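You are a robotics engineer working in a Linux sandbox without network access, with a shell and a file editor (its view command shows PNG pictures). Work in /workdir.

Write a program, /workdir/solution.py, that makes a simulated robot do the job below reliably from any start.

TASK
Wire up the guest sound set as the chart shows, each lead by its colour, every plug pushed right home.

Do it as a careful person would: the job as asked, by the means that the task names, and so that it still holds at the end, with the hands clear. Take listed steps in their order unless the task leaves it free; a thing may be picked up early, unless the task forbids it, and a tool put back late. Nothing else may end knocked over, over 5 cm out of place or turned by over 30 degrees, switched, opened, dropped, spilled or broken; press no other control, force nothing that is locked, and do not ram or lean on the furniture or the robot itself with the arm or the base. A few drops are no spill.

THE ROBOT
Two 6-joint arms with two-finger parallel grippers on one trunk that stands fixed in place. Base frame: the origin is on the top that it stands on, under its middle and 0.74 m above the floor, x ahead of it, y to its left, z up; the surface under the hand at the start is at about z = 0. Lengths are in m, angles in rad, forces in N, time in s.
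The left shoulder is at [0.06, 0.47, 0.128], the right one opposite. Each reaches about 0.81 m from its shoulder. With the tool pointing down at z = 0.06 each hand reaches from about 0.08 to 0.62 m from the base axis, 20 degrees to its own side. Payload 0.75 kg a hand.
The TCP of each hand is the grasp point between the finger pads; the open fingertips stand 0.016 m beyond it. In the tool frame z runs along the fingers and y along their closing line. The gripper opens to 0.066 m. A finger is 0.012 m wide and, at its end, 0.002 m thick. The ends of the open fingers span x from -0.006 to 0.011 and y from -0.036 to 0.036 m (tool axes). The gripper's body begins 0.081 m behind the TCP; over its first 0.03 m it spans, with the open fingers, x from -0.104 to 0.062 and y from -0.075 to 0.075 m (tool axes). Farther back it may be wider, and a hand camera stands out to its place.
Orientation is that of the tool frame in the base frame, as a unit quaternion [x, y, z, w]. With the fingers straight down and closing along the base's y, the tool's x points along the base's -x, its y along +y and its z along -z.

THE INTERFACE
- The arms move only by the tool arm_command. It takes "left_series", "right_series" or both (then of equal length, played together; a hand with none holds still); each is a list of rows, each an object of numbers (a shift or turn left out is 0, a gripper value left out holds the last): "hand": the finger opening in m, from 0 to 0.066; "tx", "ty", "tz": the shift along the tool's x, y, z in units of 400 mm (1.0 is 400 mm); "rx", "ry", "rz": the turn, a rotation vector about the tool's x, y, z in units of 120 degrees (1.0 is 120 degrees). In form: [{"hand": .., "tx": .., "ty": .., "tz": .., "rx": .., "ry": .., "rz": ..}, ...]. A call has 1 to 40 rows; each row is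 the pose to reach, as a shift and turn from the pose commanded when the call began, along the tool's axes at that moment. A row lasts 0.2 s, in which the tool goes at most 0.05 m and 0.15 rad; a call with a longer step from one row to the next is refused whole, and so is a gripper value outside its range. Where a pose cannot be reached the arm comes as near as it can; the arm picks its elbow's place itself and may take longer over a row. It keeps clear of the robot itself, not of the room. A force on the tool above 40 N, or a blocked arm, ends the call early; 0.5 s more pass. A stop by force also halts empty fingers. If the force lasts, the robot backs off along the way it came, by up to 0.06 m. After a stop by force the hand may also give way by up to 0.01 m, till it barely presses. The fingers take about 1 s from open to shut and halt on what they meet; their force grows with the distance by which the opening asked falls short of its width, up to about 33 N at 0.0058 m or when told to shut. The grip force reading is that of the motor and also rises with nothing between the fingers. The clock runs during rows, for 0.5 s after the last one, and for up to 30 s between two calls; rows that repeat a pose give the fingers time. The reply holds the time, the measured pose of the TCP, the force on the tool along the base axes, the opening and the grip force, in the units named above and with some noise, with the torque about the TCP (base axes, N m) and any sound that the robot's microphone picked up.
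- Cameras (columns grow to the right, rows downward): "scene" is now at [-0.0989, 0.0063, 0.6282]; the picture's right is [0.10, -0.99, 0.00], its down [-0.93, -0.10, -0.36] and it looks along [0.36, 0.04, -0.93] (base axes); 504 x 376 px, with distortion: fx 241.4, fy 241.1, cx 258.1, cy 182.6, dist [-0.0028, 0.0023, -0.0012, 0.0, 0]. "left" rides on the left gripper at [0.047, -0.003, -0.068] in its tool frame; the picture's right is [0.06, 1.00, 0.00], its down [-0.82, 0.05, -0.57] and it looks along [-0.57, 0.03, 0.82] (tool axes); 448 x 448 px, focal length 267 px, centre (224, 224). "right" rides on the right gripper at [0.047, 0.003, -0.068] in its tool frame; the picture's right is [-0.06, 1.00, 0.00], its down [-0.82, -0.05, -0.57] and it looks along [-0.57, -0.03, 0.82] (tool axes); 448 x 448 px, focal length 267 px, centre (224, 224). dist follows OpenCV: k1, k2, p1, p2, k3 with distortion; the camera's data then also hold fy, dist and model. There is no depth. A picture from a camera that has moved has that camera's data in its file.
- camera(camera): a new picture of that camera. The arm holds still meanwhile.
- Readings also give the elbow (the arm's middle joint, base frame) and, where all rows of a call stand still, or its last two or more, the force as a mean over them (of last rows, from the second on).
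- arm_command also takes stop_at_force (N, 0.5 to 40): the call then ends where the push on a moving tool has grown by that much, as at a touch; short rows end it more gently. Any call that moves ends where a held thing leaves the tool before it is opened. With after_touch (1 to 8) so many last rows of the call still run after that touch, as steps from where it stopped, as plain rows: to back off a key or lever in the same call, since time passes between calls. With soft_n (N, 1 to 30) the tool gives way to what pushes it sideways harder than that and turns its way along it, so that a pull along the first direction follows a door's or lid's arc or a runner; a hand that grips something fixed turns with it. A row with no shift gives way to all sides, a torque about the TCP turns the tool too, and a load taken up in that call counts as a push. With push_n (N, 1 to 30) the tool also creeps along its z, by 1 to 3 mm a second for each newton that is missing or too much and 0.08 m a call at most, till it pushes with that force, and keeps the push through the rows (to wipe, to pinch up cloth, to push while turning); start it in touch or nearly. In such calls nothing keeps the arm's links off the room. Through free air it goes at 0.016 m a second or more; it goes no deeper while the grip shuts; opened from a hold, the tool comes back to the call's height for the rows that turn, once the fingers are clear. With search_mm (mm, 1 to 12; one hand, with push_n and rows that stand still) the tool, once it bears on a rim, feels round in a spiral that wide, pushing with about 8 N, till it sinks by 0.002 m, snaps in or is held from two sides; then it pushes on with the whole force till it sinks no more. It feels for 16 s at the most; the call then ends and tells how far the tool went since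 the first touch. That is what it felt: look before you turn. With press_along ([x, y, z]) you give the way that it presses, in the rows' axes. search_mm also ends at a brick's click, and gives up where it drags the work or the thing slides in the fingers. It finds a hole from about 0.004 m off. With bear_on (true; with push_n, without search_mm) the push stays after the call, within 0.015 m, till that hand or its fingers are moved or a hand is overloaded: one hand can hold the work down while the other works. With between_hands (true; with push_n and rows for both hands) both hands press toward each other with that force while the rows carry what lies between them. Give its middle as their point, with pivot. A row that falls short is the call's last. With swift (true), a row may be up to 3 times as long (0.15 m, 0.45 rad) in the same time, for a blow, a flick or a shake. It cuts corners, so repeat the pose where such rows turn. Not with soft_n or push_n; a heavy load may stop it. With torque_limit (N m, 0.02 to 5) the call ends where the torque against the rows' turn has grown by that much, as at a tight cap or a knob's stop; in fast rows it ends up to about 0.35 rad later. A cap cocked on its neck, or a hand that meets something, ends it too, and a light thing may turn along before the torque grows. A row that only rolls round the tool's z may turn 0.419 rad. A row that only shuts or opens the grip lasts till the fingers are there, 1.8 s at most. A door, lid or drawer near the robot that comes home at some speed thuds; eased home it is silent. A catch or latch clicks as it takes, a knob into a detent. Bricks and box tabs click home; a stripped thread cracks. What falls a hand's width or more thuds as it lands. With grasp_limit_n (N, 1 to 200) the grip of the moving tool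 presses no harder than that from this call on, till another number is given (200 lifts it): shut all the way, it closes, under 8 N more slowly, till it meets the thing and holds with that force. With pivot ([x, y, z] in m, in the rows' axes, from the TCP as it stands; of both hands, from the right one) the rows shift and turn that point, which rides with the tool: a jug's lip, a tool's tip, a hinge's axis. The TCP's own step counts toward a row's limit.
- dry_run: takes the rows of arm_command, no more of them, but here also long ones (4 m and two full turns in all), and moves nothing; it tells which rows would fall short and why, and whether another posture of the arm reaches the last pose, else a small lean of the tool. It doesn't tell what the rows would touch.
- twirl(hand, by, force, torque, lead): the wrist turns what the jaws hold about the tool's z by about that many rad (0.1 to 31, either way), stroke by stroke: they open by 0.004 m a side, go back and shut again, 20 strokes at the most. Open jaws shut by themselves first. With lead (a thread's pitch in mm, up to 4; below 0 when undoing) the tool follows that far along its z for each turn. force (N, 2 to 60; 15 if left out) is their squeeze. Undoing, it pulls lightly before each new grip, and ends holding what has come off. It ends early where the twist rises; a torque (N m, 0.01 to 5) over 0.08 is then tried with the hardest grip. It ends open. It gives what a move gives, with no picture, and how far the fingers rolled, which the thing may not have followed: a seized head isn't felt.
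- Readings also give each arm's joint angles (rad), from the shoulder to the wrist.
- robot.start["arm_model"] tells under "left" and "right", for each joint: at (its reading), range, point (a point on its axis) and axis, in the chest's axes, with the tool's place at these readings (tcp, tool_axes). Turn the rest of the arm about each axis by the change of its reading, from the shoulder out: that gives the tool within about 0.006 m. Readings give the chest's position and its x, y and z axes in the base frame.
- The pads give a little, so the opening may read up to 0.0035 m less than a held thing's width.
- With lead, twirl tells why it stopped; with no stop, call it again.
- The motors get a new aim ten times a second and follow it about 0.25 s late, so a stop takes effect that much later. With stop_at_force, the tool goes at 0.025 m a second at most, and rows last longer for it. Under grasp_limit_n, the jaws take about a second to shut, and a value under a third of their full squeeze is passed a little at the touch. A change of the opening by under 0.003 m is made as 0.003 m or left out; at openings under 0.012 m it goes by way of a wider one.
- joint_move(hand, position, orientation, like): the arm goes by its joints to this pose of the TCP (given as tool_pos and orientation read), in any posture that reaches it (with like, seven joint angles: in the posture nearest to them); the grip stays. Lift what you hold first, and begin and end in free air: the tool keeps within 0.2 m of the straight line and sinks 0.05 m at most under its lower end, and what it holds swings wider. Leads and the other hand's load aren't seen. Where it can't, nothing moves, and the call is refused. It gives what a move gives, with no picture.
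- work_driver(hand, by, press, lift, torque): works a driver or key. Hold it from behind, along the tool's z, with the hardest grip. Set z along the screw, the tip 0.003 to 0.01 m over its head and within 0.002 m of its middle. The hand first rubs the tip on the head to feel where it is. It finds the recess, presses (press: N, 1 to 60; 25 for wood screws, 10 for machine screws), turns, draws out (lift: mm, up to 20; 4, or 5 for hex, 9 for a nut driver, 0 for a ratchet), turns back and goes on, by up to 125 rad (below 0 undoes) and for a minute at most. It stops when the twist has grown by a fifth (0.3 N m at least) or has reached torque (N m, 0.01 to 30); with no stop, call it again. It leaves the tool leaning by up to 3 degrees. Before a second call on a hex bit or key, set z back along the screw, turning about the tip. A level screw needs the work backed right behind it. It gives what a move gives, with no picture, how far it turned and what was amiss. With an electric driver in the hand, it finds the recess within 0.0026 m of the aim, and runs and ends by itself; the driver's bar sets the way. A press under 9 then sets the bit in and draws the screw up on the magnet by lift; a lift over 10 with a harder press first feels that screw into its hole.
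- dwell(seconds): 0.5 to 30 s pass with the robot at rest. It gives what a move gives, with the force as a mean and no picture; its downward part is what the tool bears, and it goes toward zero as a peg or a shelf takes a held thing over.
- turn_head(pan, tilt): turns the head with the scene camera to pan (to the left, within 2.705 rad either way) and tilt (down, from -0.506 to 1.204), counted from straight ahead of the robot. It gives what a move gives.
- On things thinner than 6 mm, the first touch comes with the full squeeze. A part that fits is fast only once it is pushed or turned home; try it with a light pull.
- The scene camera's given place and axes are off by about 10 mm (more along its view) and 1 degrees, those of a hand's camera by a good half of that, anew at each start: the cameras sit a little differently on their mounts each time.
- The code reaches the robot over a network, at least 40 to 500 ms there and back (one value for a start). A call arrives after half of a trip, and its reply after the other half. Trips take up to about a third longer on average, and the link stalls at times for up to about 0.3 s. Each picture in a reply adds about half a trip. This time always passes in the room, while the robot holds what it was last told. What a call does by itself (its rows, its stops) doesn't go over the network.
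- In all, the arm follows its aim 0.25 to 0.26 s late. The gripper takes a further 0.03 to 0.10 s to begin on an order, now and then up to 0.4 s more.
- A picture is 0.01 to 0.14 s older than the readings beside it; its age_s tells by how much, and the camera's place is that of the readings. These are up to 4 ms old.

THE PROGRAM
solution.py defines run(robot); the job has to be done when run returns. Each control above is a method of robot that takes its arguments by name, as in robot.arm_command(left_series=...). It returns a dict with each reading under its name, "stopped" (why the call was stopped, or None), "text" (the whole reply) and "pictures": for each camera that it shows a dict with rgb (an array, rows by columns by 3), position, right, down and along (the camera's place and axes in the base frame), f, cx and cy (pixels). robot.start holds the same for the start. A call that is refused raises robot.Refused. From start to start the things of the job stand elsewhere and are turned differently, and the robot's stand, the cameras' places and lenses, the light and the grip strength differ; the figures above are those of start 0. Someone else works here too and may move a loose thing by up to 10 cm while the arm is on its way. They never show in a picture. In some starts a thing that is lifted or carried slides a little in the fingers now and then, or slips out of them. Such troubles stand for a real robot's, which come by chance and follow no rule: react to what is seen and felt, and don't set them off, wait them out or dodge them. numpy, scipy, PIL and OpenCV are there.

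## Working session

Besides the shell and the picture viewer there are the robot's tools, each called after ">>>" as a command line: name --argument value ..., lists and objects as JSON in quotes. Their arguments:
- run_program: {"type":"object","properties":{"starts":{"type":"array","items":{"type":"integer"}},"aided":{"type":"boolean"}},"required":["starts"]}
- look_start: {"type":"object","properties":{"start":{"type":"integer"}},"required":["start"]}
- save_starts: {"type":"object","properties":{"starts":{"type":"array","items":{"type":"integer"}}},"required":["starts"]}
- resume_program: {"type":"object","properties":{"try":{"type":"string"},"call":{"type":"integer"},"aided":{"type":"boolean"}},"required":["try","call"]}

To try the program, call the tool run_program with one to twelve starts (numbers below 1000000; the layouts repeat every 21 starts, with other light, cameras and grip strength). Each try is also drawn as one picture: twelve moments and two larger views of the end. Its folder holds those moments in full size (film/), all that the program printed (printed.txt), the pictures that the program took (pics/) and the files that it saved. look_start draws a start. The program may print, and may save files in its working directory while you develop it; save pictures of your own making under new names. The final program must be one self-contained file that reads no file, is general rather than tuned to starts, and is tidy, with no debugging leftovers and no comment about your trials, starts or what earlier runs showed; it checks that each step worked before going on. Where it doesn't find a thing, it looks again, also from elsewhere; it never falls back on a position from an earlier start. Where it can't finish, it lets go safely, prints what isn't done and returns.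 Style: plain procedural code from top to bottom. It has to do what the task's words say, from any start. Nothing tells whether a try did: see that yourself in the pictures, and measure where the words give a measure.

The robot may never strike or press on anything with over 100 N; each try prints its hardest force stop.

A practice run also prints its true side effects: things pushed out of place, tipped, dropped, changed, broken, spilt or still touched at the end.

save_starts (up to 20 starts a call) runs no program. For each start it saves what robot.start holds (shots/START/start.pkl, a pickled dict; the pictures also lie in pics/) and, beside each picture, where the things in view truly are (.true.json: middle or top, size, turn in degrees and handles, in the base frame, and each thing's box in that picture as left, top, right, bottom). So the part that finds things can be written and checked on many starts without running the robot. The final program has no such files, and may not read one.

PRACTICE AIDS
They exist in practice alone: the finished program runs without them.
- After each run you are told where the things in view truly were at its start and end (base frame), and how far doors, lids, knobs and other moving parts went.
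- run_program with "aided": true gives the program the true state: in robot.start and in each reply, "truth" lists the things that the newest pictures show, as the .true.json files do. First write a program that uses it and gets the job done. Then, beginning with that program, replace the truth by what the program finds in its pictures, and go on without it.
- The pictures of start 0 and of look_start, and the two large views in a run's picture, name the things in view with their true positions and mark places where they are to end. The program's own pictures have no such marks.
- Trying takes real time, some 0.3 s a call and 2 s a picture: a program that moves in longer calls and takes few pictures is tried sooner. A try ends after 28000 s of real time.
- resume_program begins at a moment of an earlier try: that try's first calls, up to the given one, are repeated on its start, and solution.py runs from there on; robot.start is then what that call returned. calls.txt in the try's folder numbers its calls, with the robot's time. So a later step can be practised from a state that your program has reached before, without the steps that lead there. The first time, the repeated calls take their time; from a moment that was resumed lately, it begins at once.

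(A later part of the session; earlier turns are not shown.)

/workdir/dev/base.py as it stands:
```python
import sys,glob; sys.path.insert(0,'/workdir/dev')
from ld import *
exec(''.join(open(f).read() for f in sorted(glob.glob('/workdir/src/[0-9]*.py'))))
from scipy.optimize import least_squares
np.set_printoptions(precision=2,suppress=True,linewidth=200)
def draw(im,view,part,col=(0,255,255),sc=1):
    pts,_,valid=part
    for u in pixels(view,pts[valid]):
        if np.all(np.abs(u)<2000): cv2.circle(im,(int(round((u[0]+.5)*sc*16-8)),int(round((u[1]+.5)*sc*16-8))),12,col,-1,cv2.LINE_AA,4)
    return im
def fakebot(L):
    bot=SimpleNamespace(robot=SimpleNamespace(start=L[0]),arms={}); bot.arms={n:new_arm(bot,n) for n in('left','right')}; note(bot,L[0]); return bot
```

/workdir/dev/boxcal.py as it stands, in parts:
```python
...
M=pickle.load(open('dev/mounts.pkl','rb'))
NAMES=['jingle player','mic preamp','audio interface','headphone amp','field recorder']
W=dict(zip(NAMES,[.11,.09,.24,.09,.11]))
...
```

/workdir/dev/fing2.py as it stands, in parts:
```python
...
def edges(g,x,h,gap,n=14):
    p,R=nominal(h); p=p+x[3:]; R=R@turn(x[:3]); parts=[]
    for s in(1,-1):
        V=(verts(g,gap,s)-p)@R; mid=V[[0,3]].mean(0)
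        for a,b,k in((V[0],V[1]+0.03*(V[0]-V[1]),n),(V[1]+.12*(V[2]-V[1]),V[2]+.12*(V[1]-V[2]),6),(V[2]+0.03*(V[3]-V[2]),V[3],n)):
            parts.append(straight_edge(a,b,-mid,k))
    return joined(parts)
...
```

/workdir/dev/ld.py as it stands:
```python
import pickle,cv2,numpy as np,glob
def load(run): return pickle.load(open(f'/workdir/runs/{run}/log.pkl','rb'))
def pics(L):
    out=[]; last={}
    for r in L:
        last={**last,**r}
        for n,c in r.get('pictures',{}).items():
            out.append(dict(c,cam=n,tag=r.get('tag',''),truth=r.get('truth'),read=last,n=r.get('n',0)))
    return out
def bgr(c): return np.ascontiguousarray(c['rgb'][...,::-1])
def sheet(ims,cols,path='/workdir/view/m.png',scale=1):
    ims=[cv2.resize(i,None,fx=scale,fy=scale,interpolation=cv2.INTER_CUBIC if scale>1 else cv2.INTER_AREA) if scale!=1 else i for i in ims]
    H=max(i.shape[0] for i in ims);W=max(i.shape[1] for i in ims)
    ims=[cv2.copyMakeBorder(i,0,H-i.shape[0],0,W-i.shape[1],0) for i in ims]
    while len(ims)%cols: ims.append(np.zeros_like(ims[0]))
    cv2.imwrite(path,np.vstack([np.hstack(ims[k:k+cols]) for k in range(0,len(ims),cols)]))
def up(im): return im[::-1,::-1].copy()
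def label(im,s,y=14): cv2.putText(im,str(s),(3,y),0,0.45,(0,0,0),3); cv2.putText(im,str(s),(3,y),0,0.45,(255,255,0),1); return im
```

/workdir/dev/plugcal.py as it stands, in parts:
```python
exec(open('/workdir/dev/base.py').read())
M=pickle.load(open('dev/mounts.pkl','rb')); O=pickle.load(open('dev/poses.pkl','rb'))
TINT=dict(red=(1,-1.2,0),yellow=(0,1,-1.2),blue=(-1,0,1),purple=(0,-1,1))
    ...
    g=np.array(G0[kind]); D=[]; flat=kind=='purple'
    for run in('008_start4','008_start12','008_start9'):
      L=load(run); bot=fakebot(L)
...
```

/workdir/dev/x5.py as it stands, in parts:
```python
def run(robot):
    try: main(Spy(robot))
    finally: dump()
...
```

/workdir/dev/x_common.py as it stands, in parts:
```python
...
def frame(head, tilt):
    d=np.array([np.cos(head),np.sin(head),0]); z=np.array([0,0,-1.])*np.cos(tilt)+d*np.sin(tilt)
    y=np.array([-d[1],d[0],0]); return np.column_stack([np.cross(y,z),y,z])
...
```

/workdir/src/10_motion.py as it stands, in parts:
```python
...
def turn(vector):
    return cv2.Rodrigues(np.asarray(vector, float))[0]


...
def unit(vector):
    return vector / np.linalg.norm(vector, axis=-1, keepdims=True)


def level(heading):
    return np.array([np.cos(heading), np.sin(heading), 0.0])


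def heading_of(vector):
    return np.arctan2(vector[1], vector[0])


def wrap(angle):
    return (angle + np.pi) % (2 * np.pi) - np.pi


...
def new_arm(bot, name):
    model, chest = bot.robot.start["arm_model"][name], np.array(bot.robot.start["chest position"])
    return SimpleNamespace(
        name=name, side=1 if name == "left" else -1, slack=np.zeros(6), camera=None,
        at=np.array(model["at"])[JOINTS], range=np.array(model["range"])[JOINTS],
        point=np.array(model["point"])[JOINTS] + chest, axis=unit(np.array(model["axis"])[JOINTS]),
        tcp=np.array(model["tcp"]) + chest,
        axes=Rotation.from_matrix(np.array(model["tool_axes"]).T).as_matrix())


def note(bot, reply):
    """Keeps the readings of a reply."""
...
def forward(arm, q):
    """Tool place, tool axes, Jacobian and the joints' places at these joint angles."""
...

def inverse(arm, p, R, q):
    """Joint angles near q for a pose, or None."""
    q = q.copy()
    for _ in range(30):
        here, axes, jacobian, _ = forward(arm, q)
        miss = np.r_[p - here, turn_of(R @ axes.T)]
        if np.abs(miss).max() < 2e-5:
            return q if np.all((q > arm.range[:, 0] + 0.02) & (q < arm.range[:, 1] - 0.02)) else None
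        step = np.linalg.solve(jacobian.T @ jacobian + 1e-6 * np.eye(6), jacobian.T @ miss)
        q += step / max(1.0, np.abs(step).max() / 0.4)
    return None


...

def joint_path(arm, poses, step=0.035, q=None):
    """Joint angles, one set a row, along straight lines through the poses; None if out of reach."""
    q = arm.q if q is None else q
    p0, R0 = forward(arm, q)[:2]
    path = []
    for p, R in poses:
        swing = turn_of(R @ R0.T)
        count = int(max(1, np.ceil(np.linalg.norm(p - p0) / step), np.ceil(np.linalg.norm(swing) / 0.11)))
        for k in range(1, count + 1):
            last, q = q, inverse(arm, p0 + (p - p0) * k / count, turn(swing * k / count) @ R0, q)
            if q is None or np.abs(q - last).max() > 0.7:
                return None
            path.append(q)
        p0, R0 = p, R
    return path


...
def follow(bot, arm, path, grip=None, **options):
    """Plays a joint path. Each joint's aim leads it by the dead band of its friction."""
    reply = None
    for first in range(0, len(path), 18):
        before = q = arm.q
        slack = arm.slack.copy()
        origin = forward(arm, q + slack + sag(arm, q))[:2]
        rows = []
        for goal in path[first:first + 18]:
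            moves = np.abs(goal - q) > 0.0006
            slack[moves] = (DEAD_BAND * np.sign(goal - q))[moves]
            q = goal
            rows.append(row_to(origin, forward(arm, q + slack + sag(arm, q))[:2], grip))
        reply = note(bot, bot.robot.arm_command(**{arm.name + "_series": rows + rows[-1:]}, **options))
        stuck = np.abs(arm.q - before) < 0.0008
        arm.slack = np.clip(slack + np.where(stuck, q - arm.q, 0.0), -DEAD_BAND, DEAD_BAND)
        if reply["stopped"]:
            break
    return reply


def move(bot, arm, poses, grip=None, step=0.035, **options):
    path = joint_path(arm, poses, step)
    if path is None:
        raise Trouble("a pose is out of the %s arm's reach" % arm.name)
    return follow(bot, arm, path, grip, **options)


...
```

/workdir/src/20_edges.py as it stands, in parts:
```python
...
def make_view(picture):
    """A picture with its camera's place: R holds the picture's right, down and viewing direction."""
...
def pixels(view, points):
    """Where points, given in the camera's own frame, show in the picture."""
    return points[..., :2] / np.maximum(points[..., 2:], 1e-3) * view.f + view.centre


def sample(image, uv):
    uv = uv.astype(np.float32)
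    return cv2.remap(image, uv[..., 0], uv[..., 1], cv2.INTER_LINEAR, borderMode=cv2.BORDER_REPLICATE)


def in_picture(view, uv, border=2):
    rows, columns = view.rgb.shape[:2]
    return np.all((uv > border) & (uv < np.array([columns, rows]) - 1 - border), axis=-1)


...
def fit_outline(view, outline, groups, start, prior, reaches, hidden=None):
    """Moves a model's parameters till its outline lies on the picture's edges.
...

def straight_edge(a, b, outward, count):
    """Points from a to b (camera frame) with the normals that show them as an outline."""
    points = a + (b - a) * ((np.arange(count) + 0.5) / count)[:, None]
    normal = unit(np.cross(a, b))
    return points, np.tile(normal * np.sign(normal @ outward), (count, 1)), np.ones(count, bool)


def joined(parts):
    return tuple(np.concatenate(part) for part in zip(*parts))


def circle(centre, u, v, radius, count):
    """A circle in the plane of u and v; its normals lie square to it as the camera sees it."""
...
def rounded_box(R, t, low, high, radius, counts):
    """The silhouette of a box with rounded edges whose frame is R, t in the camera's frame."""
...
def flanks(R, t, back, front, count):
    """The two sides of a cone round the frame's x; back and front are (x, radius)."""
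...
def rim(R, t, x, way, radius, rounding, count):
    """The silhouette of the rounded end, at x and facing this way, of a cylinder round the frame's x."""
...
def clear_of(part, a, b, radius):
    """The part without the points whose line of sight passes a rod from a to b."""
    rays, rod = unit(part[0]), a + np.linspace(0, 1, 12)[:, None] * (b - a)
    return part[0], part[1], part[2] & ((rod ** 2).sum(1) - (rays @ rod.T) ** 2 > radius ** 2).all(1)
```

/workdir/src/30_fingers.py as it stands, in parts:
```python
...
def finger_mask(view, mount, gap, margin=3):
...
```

View /workdir/view/m.png

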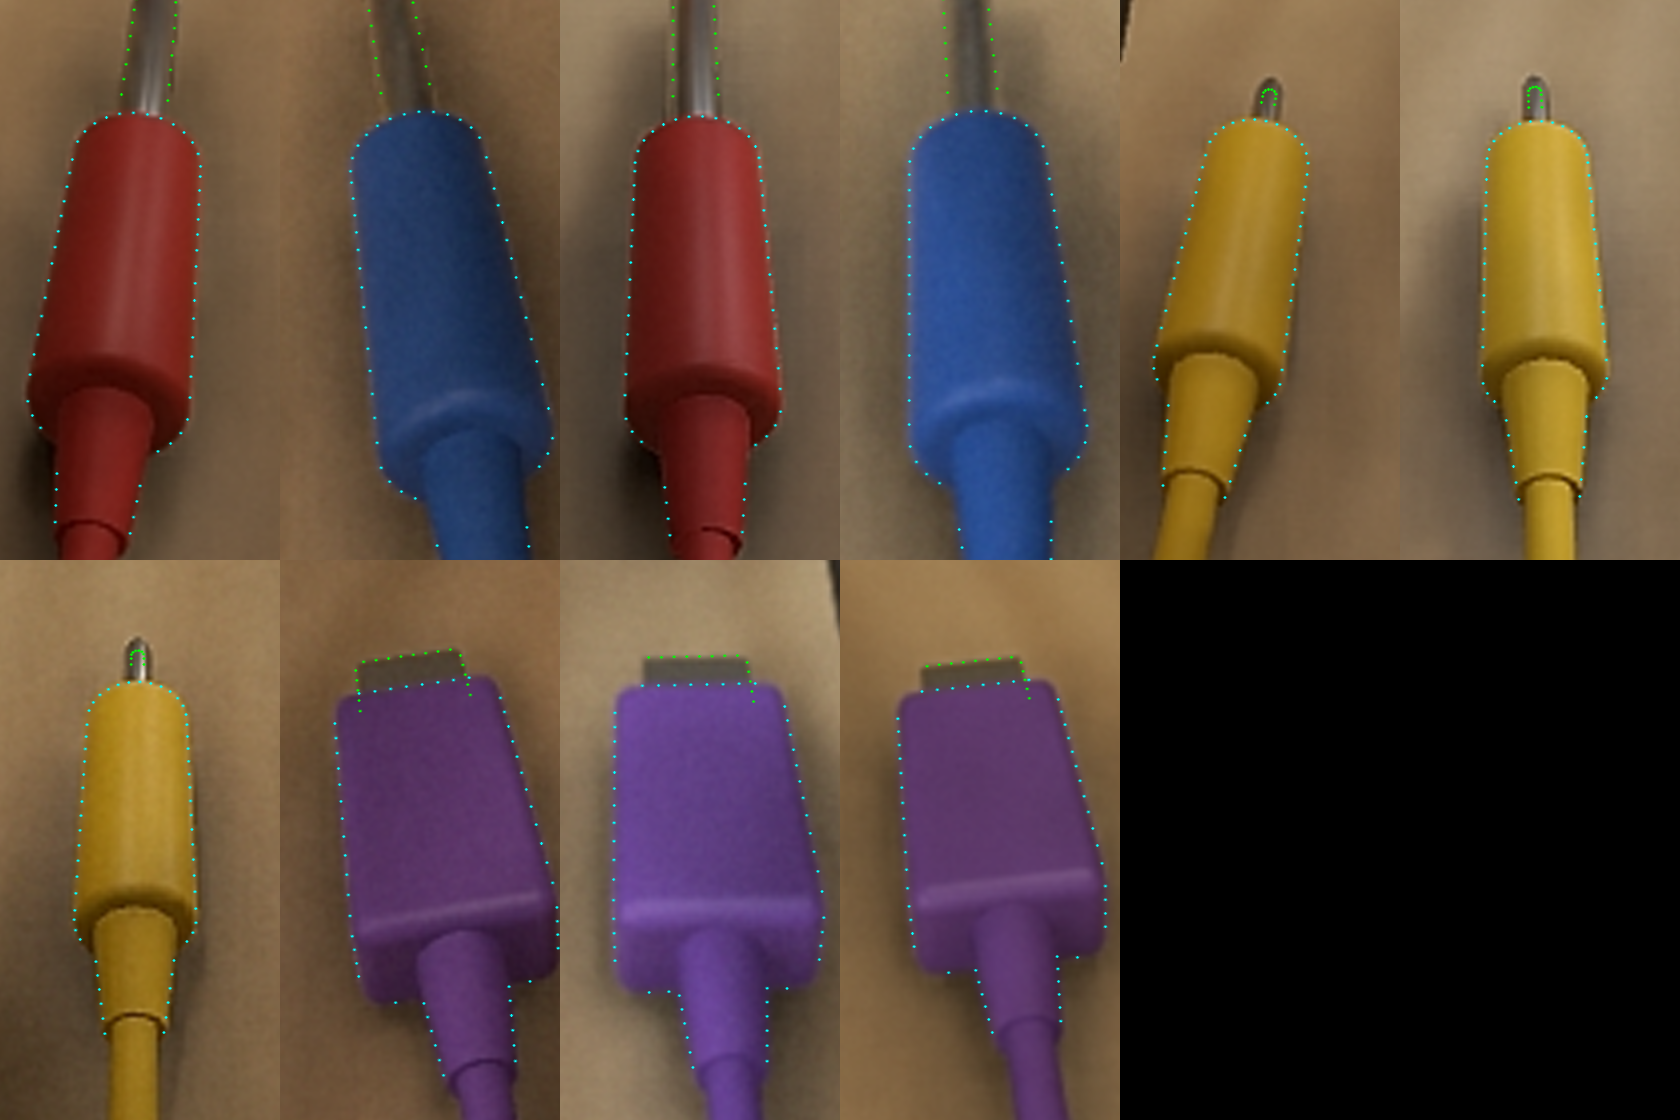

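```bash
cd /workdir
cat > src/00_head.py <<'E'
"""Wires up the guest sound set: four leads, eight plugs, each steered home by the hand's camera."""

from types import SimpleNamespace

import cv2
import numpy as np
from scipy.spatial.transform import Rotation

UP = np.array([0.0, 0.0, 1.0])
JOINTS = [0, 1, 3, 4, 5, 6]
DEAD_BAND = np.array([0.0058, 0.0090, 0.0068, 0.0026, 0.0017, 0.0056])
FINGER = np.array([[-0.0161, 0.0046, -0.03], [0.0007, 0.0, 0.016], [0.011, 0.0, 0.016], [0.0181, 0.0171, -0.02]])

# A box's frame: the middle of its front's lower edge, x into the box. Sockets are (label, y, kind).
BOX_DEPTH, BOX_ROUNDING, SOCKET_HEIGHT = 0.1, 0.0055, 0.0304
BOXES = {
    "jingle player": dict(width=0.11, height=0.0603, ring=0.00955, sockets=[("OUT", 0.0, "mini")]),
    "mic preamp": dict(width=0.09, height=0.063, ring=0.01015, sockets=[("OUT", 0.0, "jack")]),
    "audio interface": dict(width=0.24, height=0.067, ring=0.01035, sockets=[
        ("AUX", 0.085, "mini"), ("MIC", 0.03, "jack"), ("PHONES", -0.03, "jack"), ("USB", -0.085, "flat")]),
    "headphone amp": dict(width=0.09, height=0.0635, ring=0.00995, sockets=[("IN", 0.0, "jack")]),
    "field recorder": dict(width=0.11, height=0.061, ring=0.01002, sockets=[("USB", 0.0, "flat")]),
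}

# A plug's frame: the middle of its barrel's front, x along the pin. Sizes across are half sizes.
BARREL, RELIEF = 0.03, 0.01
KINDS = {
    "mini": SimpleNamespace(flat=False, across=(0.0059, 0.0059), pin=0.014, hole=(0.00219, 0.00219)),
    "jack": SimpleNamespace(flat=False, across=(0.00685, 0.00685), pin=0.03, hole=(0.00363, 0.00363)),
    "flat": SimpleNamespace(flat=True, across=(0.00895, 0.0056), pin=0.009, hole=(0.00663, 0.00281)),
}

# hue: the way from the table's colour in (log red/green, log blue/green); tint: weights that bring the colour out.
COLOURS = {
    "red": SimpleNamespace(hue=(1.05, 0.24), tint=(1.0, -1.2, 0.0)),
    "yellow": SimpleNamespace(hue=(0.0, -1.0), tint=(0.0, 1.0, -1.2)),
    "blue": SimpleNamespace(hue=(-0.9, 0.87), tint=(-1.0, 0.0, 1.0)),
    "purple": SimpleNamespace(hue=(0.55, 1.34), tint=(0.0, -1.0, 1.0)),
}


class Trouble(Exception):
    """A step did not work out."""


E
python3 - <<'E'
s=open('/workdir/src/20_edges.py').read()
i=s.index('def straight_edge')
s=s[:i]+'''def edge_grain(view, hidden):
    """The edges' directions as doubled angles, so that clutter cancels out."""
    root = np.sqrt(view.smooth)
    gx, gy = cv2.Sobel(root, -1, 1, 0) / 8, cv2.Sobel(root, -1, 0, 1) / 8
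    grain = np.dstack([(gx * gx - gy * gy).sum(2), 2 * (gx * gy).sum(2)])
    return grain * ((1 - hidden) / ((gx * gx + gy * gy).sum(2) + 0.06))[..., None]


def search_outline(view, grain, outline, mean, cov, count, keep=4):
    """The likeliest few parameter sets, by drawing ever closer round those that lie best on edges."""
    root, rng = np.linalg.cholesky(cov), np.random.default_rng(1)
    points, normals, valid = joined(outline(mean))
    valid = np.flatnonzero(valid & in_picture(view, pixels(view, points), -40))
    valid = valid[::1 + len(valid) // 130]
    if len(valid) < 10:
        return [mean]
    uv = pixels(view, points[valid])
    normal = unit(pixels(view, (points + 1e-4 * normals)[valid]) - uv + 1e-12)
    want = np.column_stack([normal[:, 0] ** 2 - normal[:, 1] ** 2, 2 * normal[:, 0] * normal[:, 1]])
    slope = np.array([(joined(outline(mean + 1e-3 * column))[0] - points)[valid] / 1e-3 for column in root.T])
    spread = np.sqrt(((pixels(view, points[valid] + 0.01 * slope) - uv) ** 2).sum((0, 2)).mean()) / 0.01
    draws = 1.3 * rng.standard_normal((count, len(mean)))
    for blur in (4.0, 3.0, 2.3, 1.8, 1.4, 1.0):
        field = cv2.copyMakeBorder(cv2.GaussianBlur(grain, (0, 0), blur) * blur, 1, 1, 1, 1, cv2.BORDER_CONSTANT)
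        moved = points[valid].astype(np.float32) + np.tensordot(draws.astype(np.float32), slope.astype(np.float32), 1)
        score = (sample(field, pixels(view, moved) + 1) * want).sum((1, 2)) - 0.25 * (draws ** 2).sum(1)
        best = draws[np.argsort(-score)[:200]]
        shake = rng.standard_normal((6000, len(mean))) * rng.uniform(0.3, 3, (6000, 1)) * min(0.3, blur / spread)
        draws = np.vstack([best, np.repeat(best, 30, axis=0) + shake])
    found = [best[0]]
    for draw in best:
        if len(found) < keep and all(np.abs(np.tensordot(draw - other, slope, 1)).max() > 0.004 for other in found):
            found.append(draw)
    return [mean + root @ draw for draw in found]


'''+s[i:]
open('/workdir/src/20_edges.py','w').write(s)

s=open('/workdir/src/10_motion.py').read()
s=s.replace('''slack=np.zeros(6), camera=None,''','''slack=np.zeros(6), mount=None, wood=None, seen_at=None,
        slots=np.arange(6) + (0 if name == "left" else 6),''')
s=s.replace('''def inverse(''','''def true_joints(bot, arm):
    return arm.q + bot.state[arm.slots]


def tool_pose(bot, arm):
    return forward(arm, true_joints(bot, arm))[:2]


def inverse(''')
s=s.replace('''def joint_path(arm, poses, step=0.035, q=None):''','''def joint_path(arm, q, poses, step=0.035):''').replace('''    q = arm.q if q is None else q
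''','')
s=s.replace('''        for goal in path[first:first + 18]:''','''        for goal in np.array(path[first:first + 18]) - bot.state[arm.slots]:''')
s=s.replace("joint_path(arm, poses, step)","joint_path(arm, true_joints(bot, arm), poses, step)")
open('/workdir/src/10_motion.py','w').write(s)
E
cat > src/40_world.py <<'E'
# ---------------------------------------------------------------- where the hands and the boxes are
# One filter holds each joint's offset from its reading and each box's x, y and heading.

def new_bot(robot):
    bot = SimpleNamespace(robot=robot, state=np.zeros(12 + 3 * len(BOXES)), cov=np.eye(12 + 3 * len(BOXES)))
    bot.arms = {name: new_arm(bot, name) for name in ("left", "right")}
    bot.boxes = {name: SimpleNamespace(name=name, slots=12 + 3 * i + np.arange(3), **sizes)
                 for i, (name, sizes) in enumerate(BOXES.items())}
    note(bot, robot.start)
    for arm in bot.arms.values():
        place = forward(arm, np.array([arm.at[0], 0.2, 1.6, 0.0, 1.3, 1.1]))[2][:3]
        loose = np.diag(np.radians([2.0, 2.0, 2.0, 4.0, 2.5, 3.5]) ** -2)
        bot.cov[np.ix_(arm.slots, arm.slots)] = np.linalg.inv(loose + place.T @ place / 0.009 ** 2)
    return bot


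def loosen(bot, slots, spread):
    bot.cov[slots, slots] += np.square(spread)


def set_box(bot, box, place, spread):
    bot.state[box.slots] = place
    bot.cov[box.slots, :] = bot.cov[:, box.slots] = 0.0
    loosen(bot, box.slots, spread)


def box_pose(place):
    return np.array([place[0], place[1], 0.0]), turn(UP * place[2])


def socket_pose(bot, box, y):
    p, R = box_pose(bot.state[box.slots])
    return p + R @ [0.0, y, SOCKET_HEIGHT], R


def camera_pose(arm, q):
    p, R = forward(arm, q)[:2]
    return p + R @ arm.mount[0], R @ arm.mount[1]


def hand_view(bot, arm, picture):
    view = make_view(picture)
    view.q, view.hidden = arm.q, finger_mask(view, arm.mount, arm.gap)
    view.p, view.R = camera_pose(arm, true_joints(bot, arm))
    travel = 0.0 if arm.seen_at is None else np.abs(arm.q - arm.seen_at).max()
    loosen(bot, arm.slots, 0.0007 + 0.004 * min(1.0, travel / 0.4))
    arm.seen_at = arm.q
    return view


def look(bot, arm):
    return hand_view(bot, arm, bot.robot.camera(camera=arm.name)["pictures"][arm.name])


def box_outline(box, R, t):
    """Silhouette, socket rings and socket holes of a box whose frame is R, t in the camera's frame."""
    rings, holes = [], []
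    for _, y, kind in box.sockets:
        centre, (wide, high) = t + R @ [0.0, y, SOCKET_HEIGHT], KINDS[kind].hole
        rings.append(circle(centre, R[:, 1], R[:, 2], box.ring, 28))
        if KINDS[kind].flat:
            for a, b, count in ((wide * R[:, 1], high * R[:, 2], 6), (0.7 * high * R[:, 2], wide * R[:, 1], 2)):
                holes += [straight_edge(centre + s * b - 0.85 * a, centre + s * b + 0.85 * a, s * b, count) for s in (1, -1)]
        else:
            holes.append(circle(centre, R[:, 1], R[:, 2], wide, 12))
    body = rounded_box(R, t, [0.0, -box.width / 2, 0.0], [BOX_DEPTH, box.width / 2, box.height], BOX_ROUNDING,
                       (12, int(box.width / 0.006), 10))
    return [body, joined(rings), joined(holes)]


def see_box(bot, arm, view, box, draws=3000):
    """Fits a box to a hand's picture and, if it fits, takes that into the filter."""
    slots = np.r_[arm.slots, box.slots]
    mean, cov = bot.state[slots], bot.cov[np.ix_(slots, slots)]
    whiten = np.linalg.inv(np.linalg.cholesky(cov))

    def outline(x):
        (eye, axes), (p, R) = camera_pose(arm, view.q + x[:6]), box_pose(x[6:])
        return box_outline(box, axes.T @ R, axes.T @ (p - eye))

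    light = view.smooth.mean(2)
    groups = [(view.smooth, False, 9, 1.0), (light, True, 5, 0.5), (-light, True, 8, 0.7)]
    fits = [fit_outline(view, outline, groups, start, lambda x: whiten @ (x - mean), (5, 4, 3, 2, 2), view.hidden)
            for start in search_outline(view, edge_grain(view, view.hidden), outline, mean, cov, draws)]
    x, after, (body, rings, holes) = max(fits, key=lambda fit: sum(2 * hits - count for hits, count in fit[2]))
    view.report = (body, rings, holes, float(np.linalg.norm(whiten @ (x - mean))), outline(x))
    if body[0] < 0.5 * body[1] or rings[0] + holes[0] < max(10, 0.55 * (rings[1] + holes[1])):
        return False
    gain = bot.cov[:, slots] @ whiten.T @ whiten
    bot.state = bot.state + gain @ (x - mean)
    bot.cov = bot.cov + gain @ (after - cov) @ gain.T
    view.p, view.R = camera_pose(arm, view.q + x[:6])
    return True


E
cat > dev/t_box.py <<'E'
exec(open('/workdir/dev/base.py').read())
import time
M=pickle.load(open('dev/mounts.pkl','rb')); O=pickle.load(open('dev/poses.pkl','rb'))
rng=np.random.default_rng(int(sys.argv[1])); ims=[]
for run in('008_start4','008_start12','008_start9'):
    L=load(run); bot=new_bot(SimpleNamespace(start=L[0])); P=pics(L); T={}
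    for c in P:
        for t in c['truth'] or []:
            if t['name'] in BOXES and t['name'] not in T:
                H=np.radians(t['yaw']+90); T[t['name']]=np.r_[(np.array(t['centre'])-.05*level(H))[:2],H]
    common=rng.normal(0,.008,2)
    for n,b in bot.boxes.items(): set_box(bot,b,T[n]+np.r_[common,0]+rng.normal(0,1,3)*[.004,.004,.03],[.012,.012,.05])
    P=[c for c in P if c['tag'].startswith('boxhigh')]
    P.sort(key=lambda c:(c['cam'],['mic preamp','headphone amp','audio interface','jingle player','field recorder'].index(c['tag'].split(' ',1)[1])))
    for c in P:
        arm=bot.arms[c['cam']]; arm.mount=M[run,c['cam']]; note(bot,c['read']); view=hand_view(bot,arm,c); box=bot.boxes[c['tag'].split(' ',1)[1]]
        t0=time.time(); ok=see_box(bot,arm,view,box,20000); e=bot.state[box.slots]-T[box.name]
        print(run[4:],c['cam'][0],box.name[:8],ok,view.report[:3],'%.1f'%view.report[3],'err',e[:2]*1000,'%.1f'%np.degrees(e[2]),'dq',np.degrees(bot.state[arm.slots]).round(1),'%.1fs'%(time.time()-t0))
        im=bgr(c).copy()
        for p,col in zip(view.report[4],[(0,255,255),(0,0,255),(0,255,0)]): draw(im,view,p,col)
        ims.append(label(up(im)[80:380],str(ok)))
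sheet(ims[:24],4)
E
python3 dev/t_box.py 0
```

```text
start4 l mic prea True ((70, 74), (28, 28), (12, 12)) 1.3 err [3.71 3.03] 1.6 dq [-0.9 -0.5  0.5  2.8 -1.8  1.4] 0.3s
start4 l audio in True ((79, 85), (76, 76), (39, 39)) 1.2 err [ 2.71 -0.09] 0.5 dq [-0.6 -0.4  0.5  2.9 -1.8  0.3] 0.2s
start4 l audio in True ((71, 81), (76, 76), (36, 36)) 0.7 err [ 3.31 -1.38] 0.1 dq [-0.7 -0.2  0.3  3.  -1.9 -0.3] 0.2s
start4 l jingle p True ((59, 62), (10, 14), (7, 7)) 0.7 err [ 1.7  -2.45] -0.1 dq [-0.8 -0.   0.1  3.1 -1.7 -0.5] 0.2s
start4 r headphon True ((66, 74), (28, 28), (12, 12)) 1.8 err [-3.19 -0.27] -0.9 dq [-1.8 -0.3 -0.   4.2  1.   0.1] 0.2s
start4 r audio in True ((64, 72), (71, 71), (35, 35)) 1.1 err [ 4.07 -1.52] -0.1 dq [-2.4 -0.3  0.2  4.1  0.6 -1.1] 0.2s
start4 r audio in True ((64, 70), (47, 47), (28, 28)) 0.9 err [ 3.4  -1.85] -0.5 dq [-2.3 -0.2  0.1  4.1  0.7 -0.7] 0.2s
start4 r field re True ((75, 80), (28, 28), (16, 16)) 0.4 err [-1.92 -1.79] -0.5 dq [-2.3 -0.2  0.   4.1  0.8 -0.7] 0.2s
start12 l mic prea True ((74, 74), (28, 28), (12, 12)) 0.9 err [-6.04  3.68] 2.2 dq [ 0.4  0.2 -0.3 -1.2  1.1 -1.6] 0.2s
start12 l audio in True ((71, 76), (52, 52), (24, 24)) 1.1 err [-4.11  3.65] 0.5 dq [ 0.5 -0.  -0.1 -1.2  0.9 -2.9] 0.2s
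start12 l audio in True ((73, 80), (73, 73), (34, 34)) 0.8 err [-3.67  2.47] -0.1 dq [ 0.2 -0.  -0.1 -1.1  0.5 -3.8] 0.2s
start12 l jingle p True ((76, 80), (28, 28), (12, 12)) 1.6 err [-4.45  2.27] 0.6 dq [ 0.   0.2 -0.1 -0.9  0.8 -3.6] 0.2s
start12 r headphon True ((71, 74), (28, 28), (12, 12)) 1.2 err [ 1.45 -1.36] -0.9 dq [ 1.   0.1  0.2 -2.2 -1.1  1.2] 0.2s
start12 r audio in True ((79, 90), (88, 88), (40, 40)) 1.1 err [-3.8   2.06] 0.0 dq [ 1.4  0.  -0.  -1.9 -1.   0.8] 0.2s
start12 r audio in True ((79, 86), (79, 79), (33, 33)) 0.9 err [-3.32  2.38] 0.3 dq [ 1.4 -0.  -0.1 -1.7 -1.   0.6] 0.2s
start12 r field re True ((67, 80), (28, 28), (16, 16)) 0.6 err [0.04 1.2 ] 0.5 dq [ 1.4 -0.   0.1 -1.9 -1.1  0.6] 0.2s
start9 l mic prea True ((66, 71), (28, 28), (12, 12)) 2.5 err [-5.22  3.66] 0.6 dq [ 1.6  1.  -0.7 -6.   1.4  0.2] 0.2s
start9 l audio in True ((71, 79), (67, 67), (26, 26)) 1.5 err [-1.99  7.89] 0.7 dq [ 1.5  0.7 -0.6 -6.6  1.8  0.3] 0.2s
start9 l audio in True ((85, 93), (100, 100), (41, 41)) 0.9 err [-1.71  7.42] 0.9 dq [ 1.6  0.8 -0.7 -6.5  1.8  0.5] 0.2s
start9 l jingle p True ((71, 71), (28, 28), (12, 12)) 0.8 err [-6.11  6.13] 0.4 dq [ 1.6  0.8 -0.5 -6.5  1.8  0.6] 0.2s
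start9 r headphon True ((70, 74), (28, 28), (12, 12)) 1.2 err [0.05 6.36] 1.7 dq [-0.2 -0.1  0.2  1.6 -1.3 -1.7] 0.2s
start9 r audio in True ((76, 89), (97, 97), (41, 41)) 1.2 err [-3.28  6.64] 1.0 dq [ 0.   0.1 -0.3  1.8 -1.1 -0. ] 0.2s
start9 r audio in True ((76, 83), (81, 81), (36, 36)) 0.6 err [-3.29  6.63] 1.0 dq [-0.   0.2 -0.4  1.9 -1.   0.1] 0.2s
start9 r field re True ((74, 80), (28, 28), (16, 16)) 0.9 err [-0.01  5.34] 1.3 dq [-0.   0.2 -0.1  1.8 -1.1  0.1] 0.3s
```

```bash
cd /workdir && python3 - <<'E'
s=open('/workdir/src/20_edges.py').read()
s=s.replace('''def edge_grain(view, hidden):
    """The edges' directions as doubled angles, so that clutter cancels out."""
    root = np.sqrt(view.smooth)
    gx, gy = cv2.Sobel(root, -1, 1, 0) / 8, cv2.Sobel(root, -1, 0, 1) / 8
''','''def edge_grain(image, hidden):
    """The edges' directions as doubled angles, so that clutter cancels out."""
    gx, gy = np.atleast_3d(cv2.Sobel(image, -1, 1, 0) / 8, cv2.Sobel(image, -1, 0, 1) / 8)
''')
open('/workdir/src/20_edges.py','w').write(s)
s=open('/workdir/src/40_world.py').read()
s=s.replace("edge_grain(view, view.hidden)","edge_grain(np.sqrt(view.smooth), view.hidden)")
s=s.replace("    view.q, view.hidden = arm.q, finger_mask(view, arm.mount, arm.gap)","    view.q, view.wood, view.hidden = arm.q, arm.wood, finger_mask(view, arm.mount, arm.gap)")
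open('/workdir/src/40_world.py','w').write(s)
E
cat > src/50_plugs.py <<'E'
# ---------------------------------------------------------------- plugs and cords in pictures

def world_pixels(view, points):
    return pixels(view, (np.asarray(points) - view.p) @ view.R)


def chroma(rgb):
    logs = np.log(np.maximum(rgb, 0) + 6)
    return logs[..., [0, 2]] - logs[..., [1]]


def table_colour(view):
    """The usual colour of the table before the boxes, which shows this camera's colour cast."""
    x, y = np.meshgrid(np.arange(0.08, 0.4, 0.005), np.arange(-0.35, 0.5, 0.005))
    uv = world_pixels(view, np.dstack([x, y, 0 * x]))
    rgb = sample(view.smooth, uv)[in_picture(view, uv)]
    return np.median(chroma(rgb[rgb.sum(1) > 0.6 * np.percentile(rgb.sum(1), 90)]), axis=0)


def colour_share(view, colour, least=0.5):
    """How surely each pixel has a lead's colour, from 0 to 1."""
    hue, shift = np.array(COLOURS[colour].hue), chroma(view.smooth) - view.wood
    along, aside = shift @ hue / (hue @ hue), np.abs(shift @ [hue[1], -hue[0]]) / (hue @ hue)
    return (np.clip((along - least) / 0.2 + 0.5, 0, 1) * np.clip((0.5 * along - aside) / 0.1, 0, 1)).astype(np.float32)


def cover(view, mask, points):
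    """Marks the hull of these points, given in the camera's frame, in a mask."""
    if points[:, 2].max() > 0.02:
        hull = cv2.convexHull(np.clip(pixels(view, points), -3000, 3000).astype(np.int32))
        cv2.fillConvexPoly(mask, hull, 1.0)


def corners(pose, low, high):
    return np.stack(np.meshgrid(*zip(low, high)), -1).reshape(-1, 3) @ pose[1].T + pose[0]


def plug_corners(pose, kind, margin):
    half = np.add(kind.across, margin)
    return corners(pose, np.r_[-BARREL - RELIEF - margin, -half], np.r_[margin, half])


def off_table(bot, view):
    """Where a picture shows boxes, what stands behind them, or plugs that are in already."""
    mask = np.zeros(view.rgb.shape[:2], np.float32)
    for box in bot.boxes.values():
        pose = box_pose(bot.state[box.slots])
        hull = corners(pose, [0.006, -box.width / 2, 0.0], [BOX_DEPTH, box.width / 2, box.height + 0.01])
        cover(view, mask, (hull - view.p) @ view.R)
    for job in bot.jobs:
        if job.done:
            cover(view, mask, (plug_corners(socket_pose(bot, job.box, job.y), job.kind, 0.005) - view.p) @ view.R)
    return mask


def table_grid(low, high, height, pitch):
    x, y = np.meshgrid(np.arange(low[0], high[0], pitch), np.arange(low[1], high[1], pitch))
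    return np.dstack([x, y, np.full_like(x, height)])


def find_plugs(bot, view, colour, kind, low, high):
    """Plugs of a colour lying on the table between low and high, best first, as (score, pose)."""
    pitch, wide = 0.0015, kind.across[0]
    grid = table_grid(np.subtract(low, 0.04), np.add(high, 0.04), kind.across[1], pitch)
    uv = world_pixels(view, grid)
    share = sample(colour_share(view, colour) * (1 - off_table(bot, view)), uv) * in_picture(view, uv)
    dx, dy = np.meshgrid(*[np.arange(-24, 25) * pitch] * 2)
    scores, headings = [], np.radians(np.arange(0, 360, 7.5))
    for heading in headings:
        along, aside = dx * np.cos(heading) + dy * np.sin(heading), np.abs(dy * np.cos(heading) - dx * np.sin(heading))
        zones = ((1.0, (np.abs(along) < 0.014) & (aside < wide - 0.0005)),
                 (0.3, (along < -0.017) & (along > -0.034) & (aside < 0.002)),
                 (-0.8, (np.abs(along + 0.007) < 0.025) & (np.abs(aside - wide - 0.005) < 0.0025)),
                 (-0.6, (along > 0.019) & (along < 0.03) & (aside < 0.004)))
        scores.append(cv2.filter2D(share, -1, sum(weight * zone / zone.sum() for weight, zone in zones)))
    best, way, found = np.max(scores, axis=0), np.argmax(scores, axis=0), []
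    while len(found) < 4:
        at = np.unravel_index(best.argmax(), best.shape)
        if best[at] < 0.55:
            break
        heading = wrap(headings[way[at]])
        found.append((float(best[at]), (grid[at] + BARREL / 2 * level(heading), turn(UP * heading))))
        away = (grid - grid[at]) @ turn(UP * heading)
        best[(np.abs(away[..., 0]) < 0.03) & (np.abs(away[..., 1]) < 1.7 * wide)] = 0.0
    return found


def plug_outline(kind, R, t):
    """The silhouette of a plug's coloured part, whose frame is R, t in the camera's frame."""
    (wide, high), at = kind.across, lambda x: t + x * R[:, 0]
    if kind.flat:
        barrel = rounded_box(R, t, [-BARREL, -wide, -high], [0.0, wide, high], 0.002, (14, 10, 4))
    else:
        barrel = joined([flanks(R, t, (0.0015 - BARREL, wide), (-0.0015, wide), 16),
                         rim(R, t, 0.0, 1, wide, 0.0013, 32), rim(R, t, -BARREL, -1, wide, 0.0013, 32)])
    relief = flanks(R, t, (-BARREL - RELIEF, 0.0027), (-BARREL, 0.004), 8)
    return joined([clear_of(barrel, at(-BARREL - 0.002), at(-BARREL - 0.02), 0.0044),
                   clear_of(relief, at(0.003 - BARREL), at(0.01 - BARREL), high + 0.0005)])


def fit_plug(view, colour, kind, pose, spread, hidden):
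    """Fits a plug near a pose in the camera's frame; spread is in turns about and shifts along its axes.

    Returns the pose and the share of its outline that lies on edges.
    """
    middle = np.array([BARREL / 2, 0.0, 0.0])

    def moved(x):
        R = pose[1] @ turn(x[:3])
        return pose[0] + pose[1] @ (x[3:] - middle) + R @ middle, R

    outline = lambda x: [plug_outline(kind, *moved(x)[::-1])]
    groups = [(view.smooth @ np.float32(COLOURS[colour].tint), True, 7, 0.5)]
    starts = search_outline(view, edge_grain(3 * colour_share(view, colour), hidden), outline, np.zeros(6),
                            np.diag(np.square(spread)), 4000, keep=2)
    fits = [fit_outline(view, outline, groups, start, lambda x: x / spread, (5, 4, 3, 2, 2), hidden) for start in starts]
    x, cov, [(hits, count)] = max(fits, key=lambda fit: 2 * fit[2][0][0] - fit[2][0][1])
    view.plug_report = (hits, count, x, np.sqrt(np.diag(cov)), outline(x))
    return moved(x), hits / max(count, 30)


def fit_lying(view, colour, kind, pose, slip):
    """Refines the pose of a plug that lies within slip of a guess; None if it is not there."""
    near = view.R.T @ (pose[0] - view.p), view.R.T @ pose[1]
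    (t, R), share = fit_plug(view, colour, kind, near, np.array([0.06, 0.06, 0.04 + 15 * slip, slip, slip, 0.003]), view.hidden)
    return (view.p + view.R @ t, view.R @ R) if share > 0.65 else None


E
cat > dev/t_plug.py <<'E'
exec(open('/workdir/dev/base.py').read())
import time
M=pickle.load(open('dev/mounts.pkl','rb')); KK=dict(red='jack',blue='jack',yellow='mini',purple='flat'); ims=[]
for run in('008_start4','008_start12','008_start9'):
    L=load(run); bot=new_bot(SimpleNamespace(start=L[0])); P=pics(L); T={}; bot.jobs=[]
    for c in P:
        for t in c['truth'] or []:
            if t['name'] in BOXES and t['name'] not in T:
                H=np.radians(t['yaw']+90); T[t['name']]=np.r_[(np.array(t['centre'])-.05*level(H))[:2],H]
    for n,b in bot.boxes.items(): set_box(bot,b,T[n],[.002,.002,.01])
    for c in [c for c in P if c['tag'].startswith('boxhigh')]:
        arm=bot.arms[c['cam']]; arm.mount=M[run,c['cam']]; note(bot,c['read']); see_box(bot,arm,hand_view(bot,arm,c),bot.boxes[c['tag'].split(' ',1)[1]],20000)
    def err(p,col,truth):
        tt=[t for t in truth if t['name']==col+' plug']; k=KINDS[KK[col]]; cen=p[0]+p[1][:,0]*((k.pin-.04)/2)
        t=min(tt,key=lambda t:np.linalg.norm(cen-t['centre'])); return '%s %.0f'%(((cen-t['centre'])*1000).round(0),np.degrees(wrap(heading_of(p[1][:,0])-np.radians(t['yaw']+90))))
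    for c in P:
        if c['tag']=='scene':
            v=make_view(c); v.wood=table_colour(v); print(run,'wood',v.wood)
            for col in KK: print('  scene',col,[('%.2f'%s,err(p,col,c['truth'])) for s,p in find_plugs(bot,v,col,KINDS[KK[col]],(0,-.35),(.45,.45))])
        if c['tag'].split(' ')[-1] in KK:
            col=c['tag'].split()[1]; arm=bot.arms[c['cam']]; note(bot,c['read']); v=hand_view(bot,arm,c)
            if arm.wood is None: v.wood=arm.wood=table_colour(v); print(' wood',v.wood)
            t0=time.time(); F=find_plugs(bot,v,col,KINDS[KK[col]],arm.p[:2]-.12,arm.p[:2]+.12); out=[]; im=bgr(c).copy()
            for s,p in F:
                q=fit_lying(v,col,KINDS[KK[col]],p,.003); out.append(('%.2f'%s,err(p,col,c['truth']),v.plug_report[:2],q and err(q,col,c['truth']))); draw(im,v,v.plug_report[4][0])
            if 'mid' not in c['tag']: print('  ',c['tag'],out)
            if 'high' in c['tag']:
                sh=np.dstack([colour_share(v,'blue')+colour_share(v,'purple'),colour_share(v,'yellow'),colour_share(v,'red')+colour_share(v,'yellow')+colour_share(v,'purple')*.6])
                ims.append(up((im*.45+np.clip(sh,0,1)*140).astype('u1')))
sheet(ims,4,scale=.85)
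E
python3 dev/t_plug.py
```

```text
008_start4 wood [ 0.26 -0.33]
  scene red [('0.58', '[-8. 31. -0.] -173'), ('0.58', '[-3. 12. -0.] 7')]
  scene blue []
  scene yellow []
  scene purple []
 wood [ 0.22 -0.35]
   high red [('1.26', '[ 3.  0. -0.] -1', (66, 66), '[ 5. -1. -3.] 1'), ('1.25', '[ 4. -1. -0.] -1', (66, 66), '[ 4. -1. -2.] 0'), ('0.68', '[-2. 49. -0.] 179', (21, 66), None), ('0.66', '[-2. 50. -0.] 179', (22, 66), None)]
   low red [('1.25', '[ 4. -4. -0.] -1', (65, 65), '[3. 1. 0.] -0'), ('1.25', '[ 3. -2. -0.] -1', (64, 64), '[2. 1. 1.] 0'), ('0.81', '[-3. 46. -0.] 179', (14, 57), None), ('0.71', '[-6. 48. -0.] -173', (11, 43), None)]
   high yellow [('1.29', '[ 5. -0. -0.] -1', (66, 66), '[ 5. -1. -3.] 0'), ('1.29', '[ 5.  1. -0.] -1', (66, 66), '[ 5. -0. -2.] -0'), ('0.74', '[ 3. 35. -0.] 172', (25, 67), None), ('0.72', '[ 3. 37. -0.] 172', (9, 67), None)]
   low yellow [('1.27', '[ 6. -0. -0.] -1', (66, 66), '[5. 2. 0.] -1'), ('1.26', '[ 6. -2. -0.] -1', (65, 65), '[5. 2. 0.] -0'), ('0.87', '[ 2. 34. -0.] 172', (14, 67), None), ('0.80', '[ 2. 32. -0.] 172', (14, 65), None)]
 wood [ 0.26 -0.37]
   high blue [('1.23', '[ 7.  0. -0.] -2', (66, 66), '[ 6. -1. -2.] -0'), ('1.21', '[ 7. -1. -0.] -2', (66, 66), '[ 6. -1. -2.] 0'), ('0.68', '[  1. -50.  -0.] 178', (19, 62), None), ('0.63', '[  1. -51.  -0.] 178', (21, 50), None)]
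   low blue [('1.28', '[ 5.  0. -0.] -2', (65, 65), '[ 4. -2. -0.] 0'), ('1.23', '[ 5.  2. -0.] -2', (66, 66), '[ 4. -2. -1.] -0'), ('0.72', '[ -2. -50.  -0.] 178', (9, 43), None), ('0.69', '[ -1. -48.  -0.] 178', (25, 65), None)]
   high purple [('1.23', '[ 8.  2. -0.] -3', (63, 63), '[ 7.  3. -3.] -0'), ('1.22', '[ 7.  4. -0.] -3', (62, 62), '[ 7.  3. -2.] -1'), ('0.57', '[ 20. -22.  -0.] -176', (9, 34), None)]
   low purple [('1.29', '[ 5.  4. -0.] -3', (55, 55), '[ 6. -0. -0.] -1'), ('1.26', '[ 4.  5. -0.] -3', (61, 61), '[ 6.  0. -1.] -1'), ('0.73', '[ 17. -21.  -0.] -176', (11, 44), None), ('0.72', '[ 12. -25.  -0.] 169', (6, 61), None)]
008_start12 wood [ 0.12 -0.22]
  scene red [('0.64', '[20. -2. -0.] 0'), ('0.62', '[18. -3. -0.] 1')]
  scene blue []
  scene yellow []
  scene purple []
 wood [ 0.16 -0.25]
   high red [('1.27', '[ 1.  5. -0.] 0', (66, 66), '[ 3.  3. -7.] 0'), ('1.25', '[ 2.  3. -0.] 1', (66, 66), '[ 2.  3. -6.] 1'), ('0.67', '[-13.  51.  -0.] -179', (21, 66), None), ('0.65', '[-14.  53.  -0.] -180', (24, 54), None)]
   low red [('1.28', '[ 2.  3. -0.] 0', (65, 65), '[ 3.  3. -4.] -0'), ('1.25', '[ 3.  1. -0.] 1', (65, 65), '[ 3.  3. -4.] 1'), ('0.69', '[-14.  48.  -0.] -171', (10, 52), None), ('0.64', '[-15.  50.  -0.] -172', (6, 52), None)]
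   high yellow [('1.24', '[ 0.  3. -0.] -2', (66, 66), '[ 2.  2. -6.] 1'), ('1.22', '[ 1.  2. -0.] -2', (66, 66), '[ 1.  1. -5.] 0'), ('0.75', '[-5. 38. -0.] 178', (25, 66), None), ('0.72', '[-3. 36. -0.] 170', (18, 66), None)]
   low yellow [('1.21', '[ 1.  4. -0.] -2', (64, 65), '[ 4.  2. -4.] 0'), ('1.20', '[ 3.  0. -0.] -2', (64, 64), '[ 3.  1. -4.] 1'), ('0.81', '[-4. 34. -0.] -175', (14, 50), None), ('0.78', '[-6. 37. -0.] 178', (14, 50), None)]
 wood [ 0.16 -0.27]
   high blue [('1.22', '[ 2. -2. -0.] -2', (66, 66), '[ 2. -3. -4.] 0'), ('1.18', '[ 4. -2. -0.] -2', (66, 66), '[ 2. -3. -4.] 1'), ('0.65', '[ -6. -52.  -0.] -174', (22, 51), None), ('0.64', '[-12. -50.  -0.] 178', (18, 48), None)]
   low blue [('1.27', '[ 1.  1. -0.] -2', (65, 65), '[-0. -2. -1.] 1'), ('1.22', '[ 2.  4. -0.] -2', (65, 65), '[ 0. -2. -1.] 1'), ('0.77', '[ -8. -46.  -0.] -174', (9, 54), None), ('0.72', '[-16. -46.  -0.] 171', (7, 46), None)]
   high purple [('1.22', '[ 4. -3. -0.] -3', (63, 63), '[ 4. -3. -3.] -0'), ('1.21', '[ 4. -4. -0.] -3', (62, 62), '[ 3. -4. -3.] -0')]
   low purple [('1.28', '[ 3.  2. -0.] -3', (61, 61), '[ 1. -2. -1.] -0'), ('1.27', '[ 1.  1. -0.] -3', (47, 47), '[ 1. -3. -1.] 0'), ('0.74', '[ -4. -27.  -0.] 169', (7, 61), None), ('0.73', '[ -1. -28.  -0.] 176', (7, 60), None)]
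008_start9 wood [ 0.25 -0.38]
  scene red [('0.60', '[ -2. -12.  -0.] -2'), ('0.58', '[-9.  6. -0.] 172')]
  scene blue []
  scene yellow [('0.81', '[  0. -10.  -0.] -2'), ('0.73', '[  1. -11.  -0.] 2')]
  scene purple []
 wood [ 0.21 -0.36]
   high red [('1.27', '[-0. -1. -0.] -0', (65, 66), '[ 1. -1. -6.] -0'), ('1.24', '[ 0. -0. -0.] -2', (66, 66), '[ 1.  0. -6.] -0'), ('0.66', '[-10.  49.  -0.] 170', (22, 58), None), ('0.66', '[-22.  44.  -0.] -173', (23, 66), None)]
   low red [('1.28', '[-1. -1. -0.] -0', (66, 66), '[ 1.  0. -3.] -0'), ('1.23', '[ 1.  0. -0.] -2', (65, 65), '[ 1.  1. -3.] 0'), ('0.71', '[-15.  48.  -0.] 178', (10, 64), None), ('0.71', '[-22.  45.  -0.] 180', (8, 48), None)]
   high yellow [('1.27', '[-1.  1. -0.] -2', (66, 66), '[-0. -3. -3.] -0'), ('1.25', '[-1. -2. -0.] 2', (65, 66), '[-1. -3. -2.] -1'), ('0.75', '[-3. 32. -0.] -171', (20, 67), None), ('0.74', '[ 6. 34. -0.] 170', (23, 66), None)]
   low yellow [('1.24', '[ 1. -1. -0.] -2', (53, 53), '[ 2. -1. -1.] 0'), ('1.19', '[ 1. -5. -0.] 2', (64, 64), '[ 1. -1. -1.] -0'), ('0.84', '[ 3. 37. -0.] -175', (17, 54), None), ('0.84', '[-1. 28. -0.] -171', (13, 65), None)]
 wood [ 0.23 -0.4 ]
   high blue [('1.25', '[ 3. -1. -0.] 1', (66, 66), '[ 4. -0. -1.] -1'), ('1.23', '[ 3. -1. -0.] 1', (66, 66), '[ 4.  0. -3.] -1'), ('0.63', '[ -3. -51.  -0.] -179', (21, 66), None), ('0.60', '[ -3. -51.  -0.] -179', (19, 49), None)]
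   low blue [('1.29', '[ 1.  2. -0.] 1', (65, 65), '[ 1. -2.  0.] -1'), ('1.27', '[ 1.  2. -0.] 1', (63, 63), '[ 1. -1. -0.] -1'), ('0.81', '[ -6. -47.  -0.] -179', (11, 48), None), ('0.72', '[ -4. -47.  -0.] -179', (9, 46), None)]
   high purple [('1.22', '[ 3. -0. -0.] 0', (44, 44), '[ 3.  1. -2.] -0'), ('1.21', '[ 3.  0. -0.] -1', (61, 61), '[ 4.  1. -3.] -1')]
   low purple [('1.29', '[ 3.  6. -0.] 0', (61, 61), '[ 1. -0.  1.] 0'), ('1.28', '[ 5.  5. -0.] -1', (60, 61), '[ 2. -0.  1.] -1'), ('0.74', '[ -7. -22.  -0.] 172', (7, 60), None), ('0.73', '[ -7. -23.  -0.] 172', (4, 59), None)]
```

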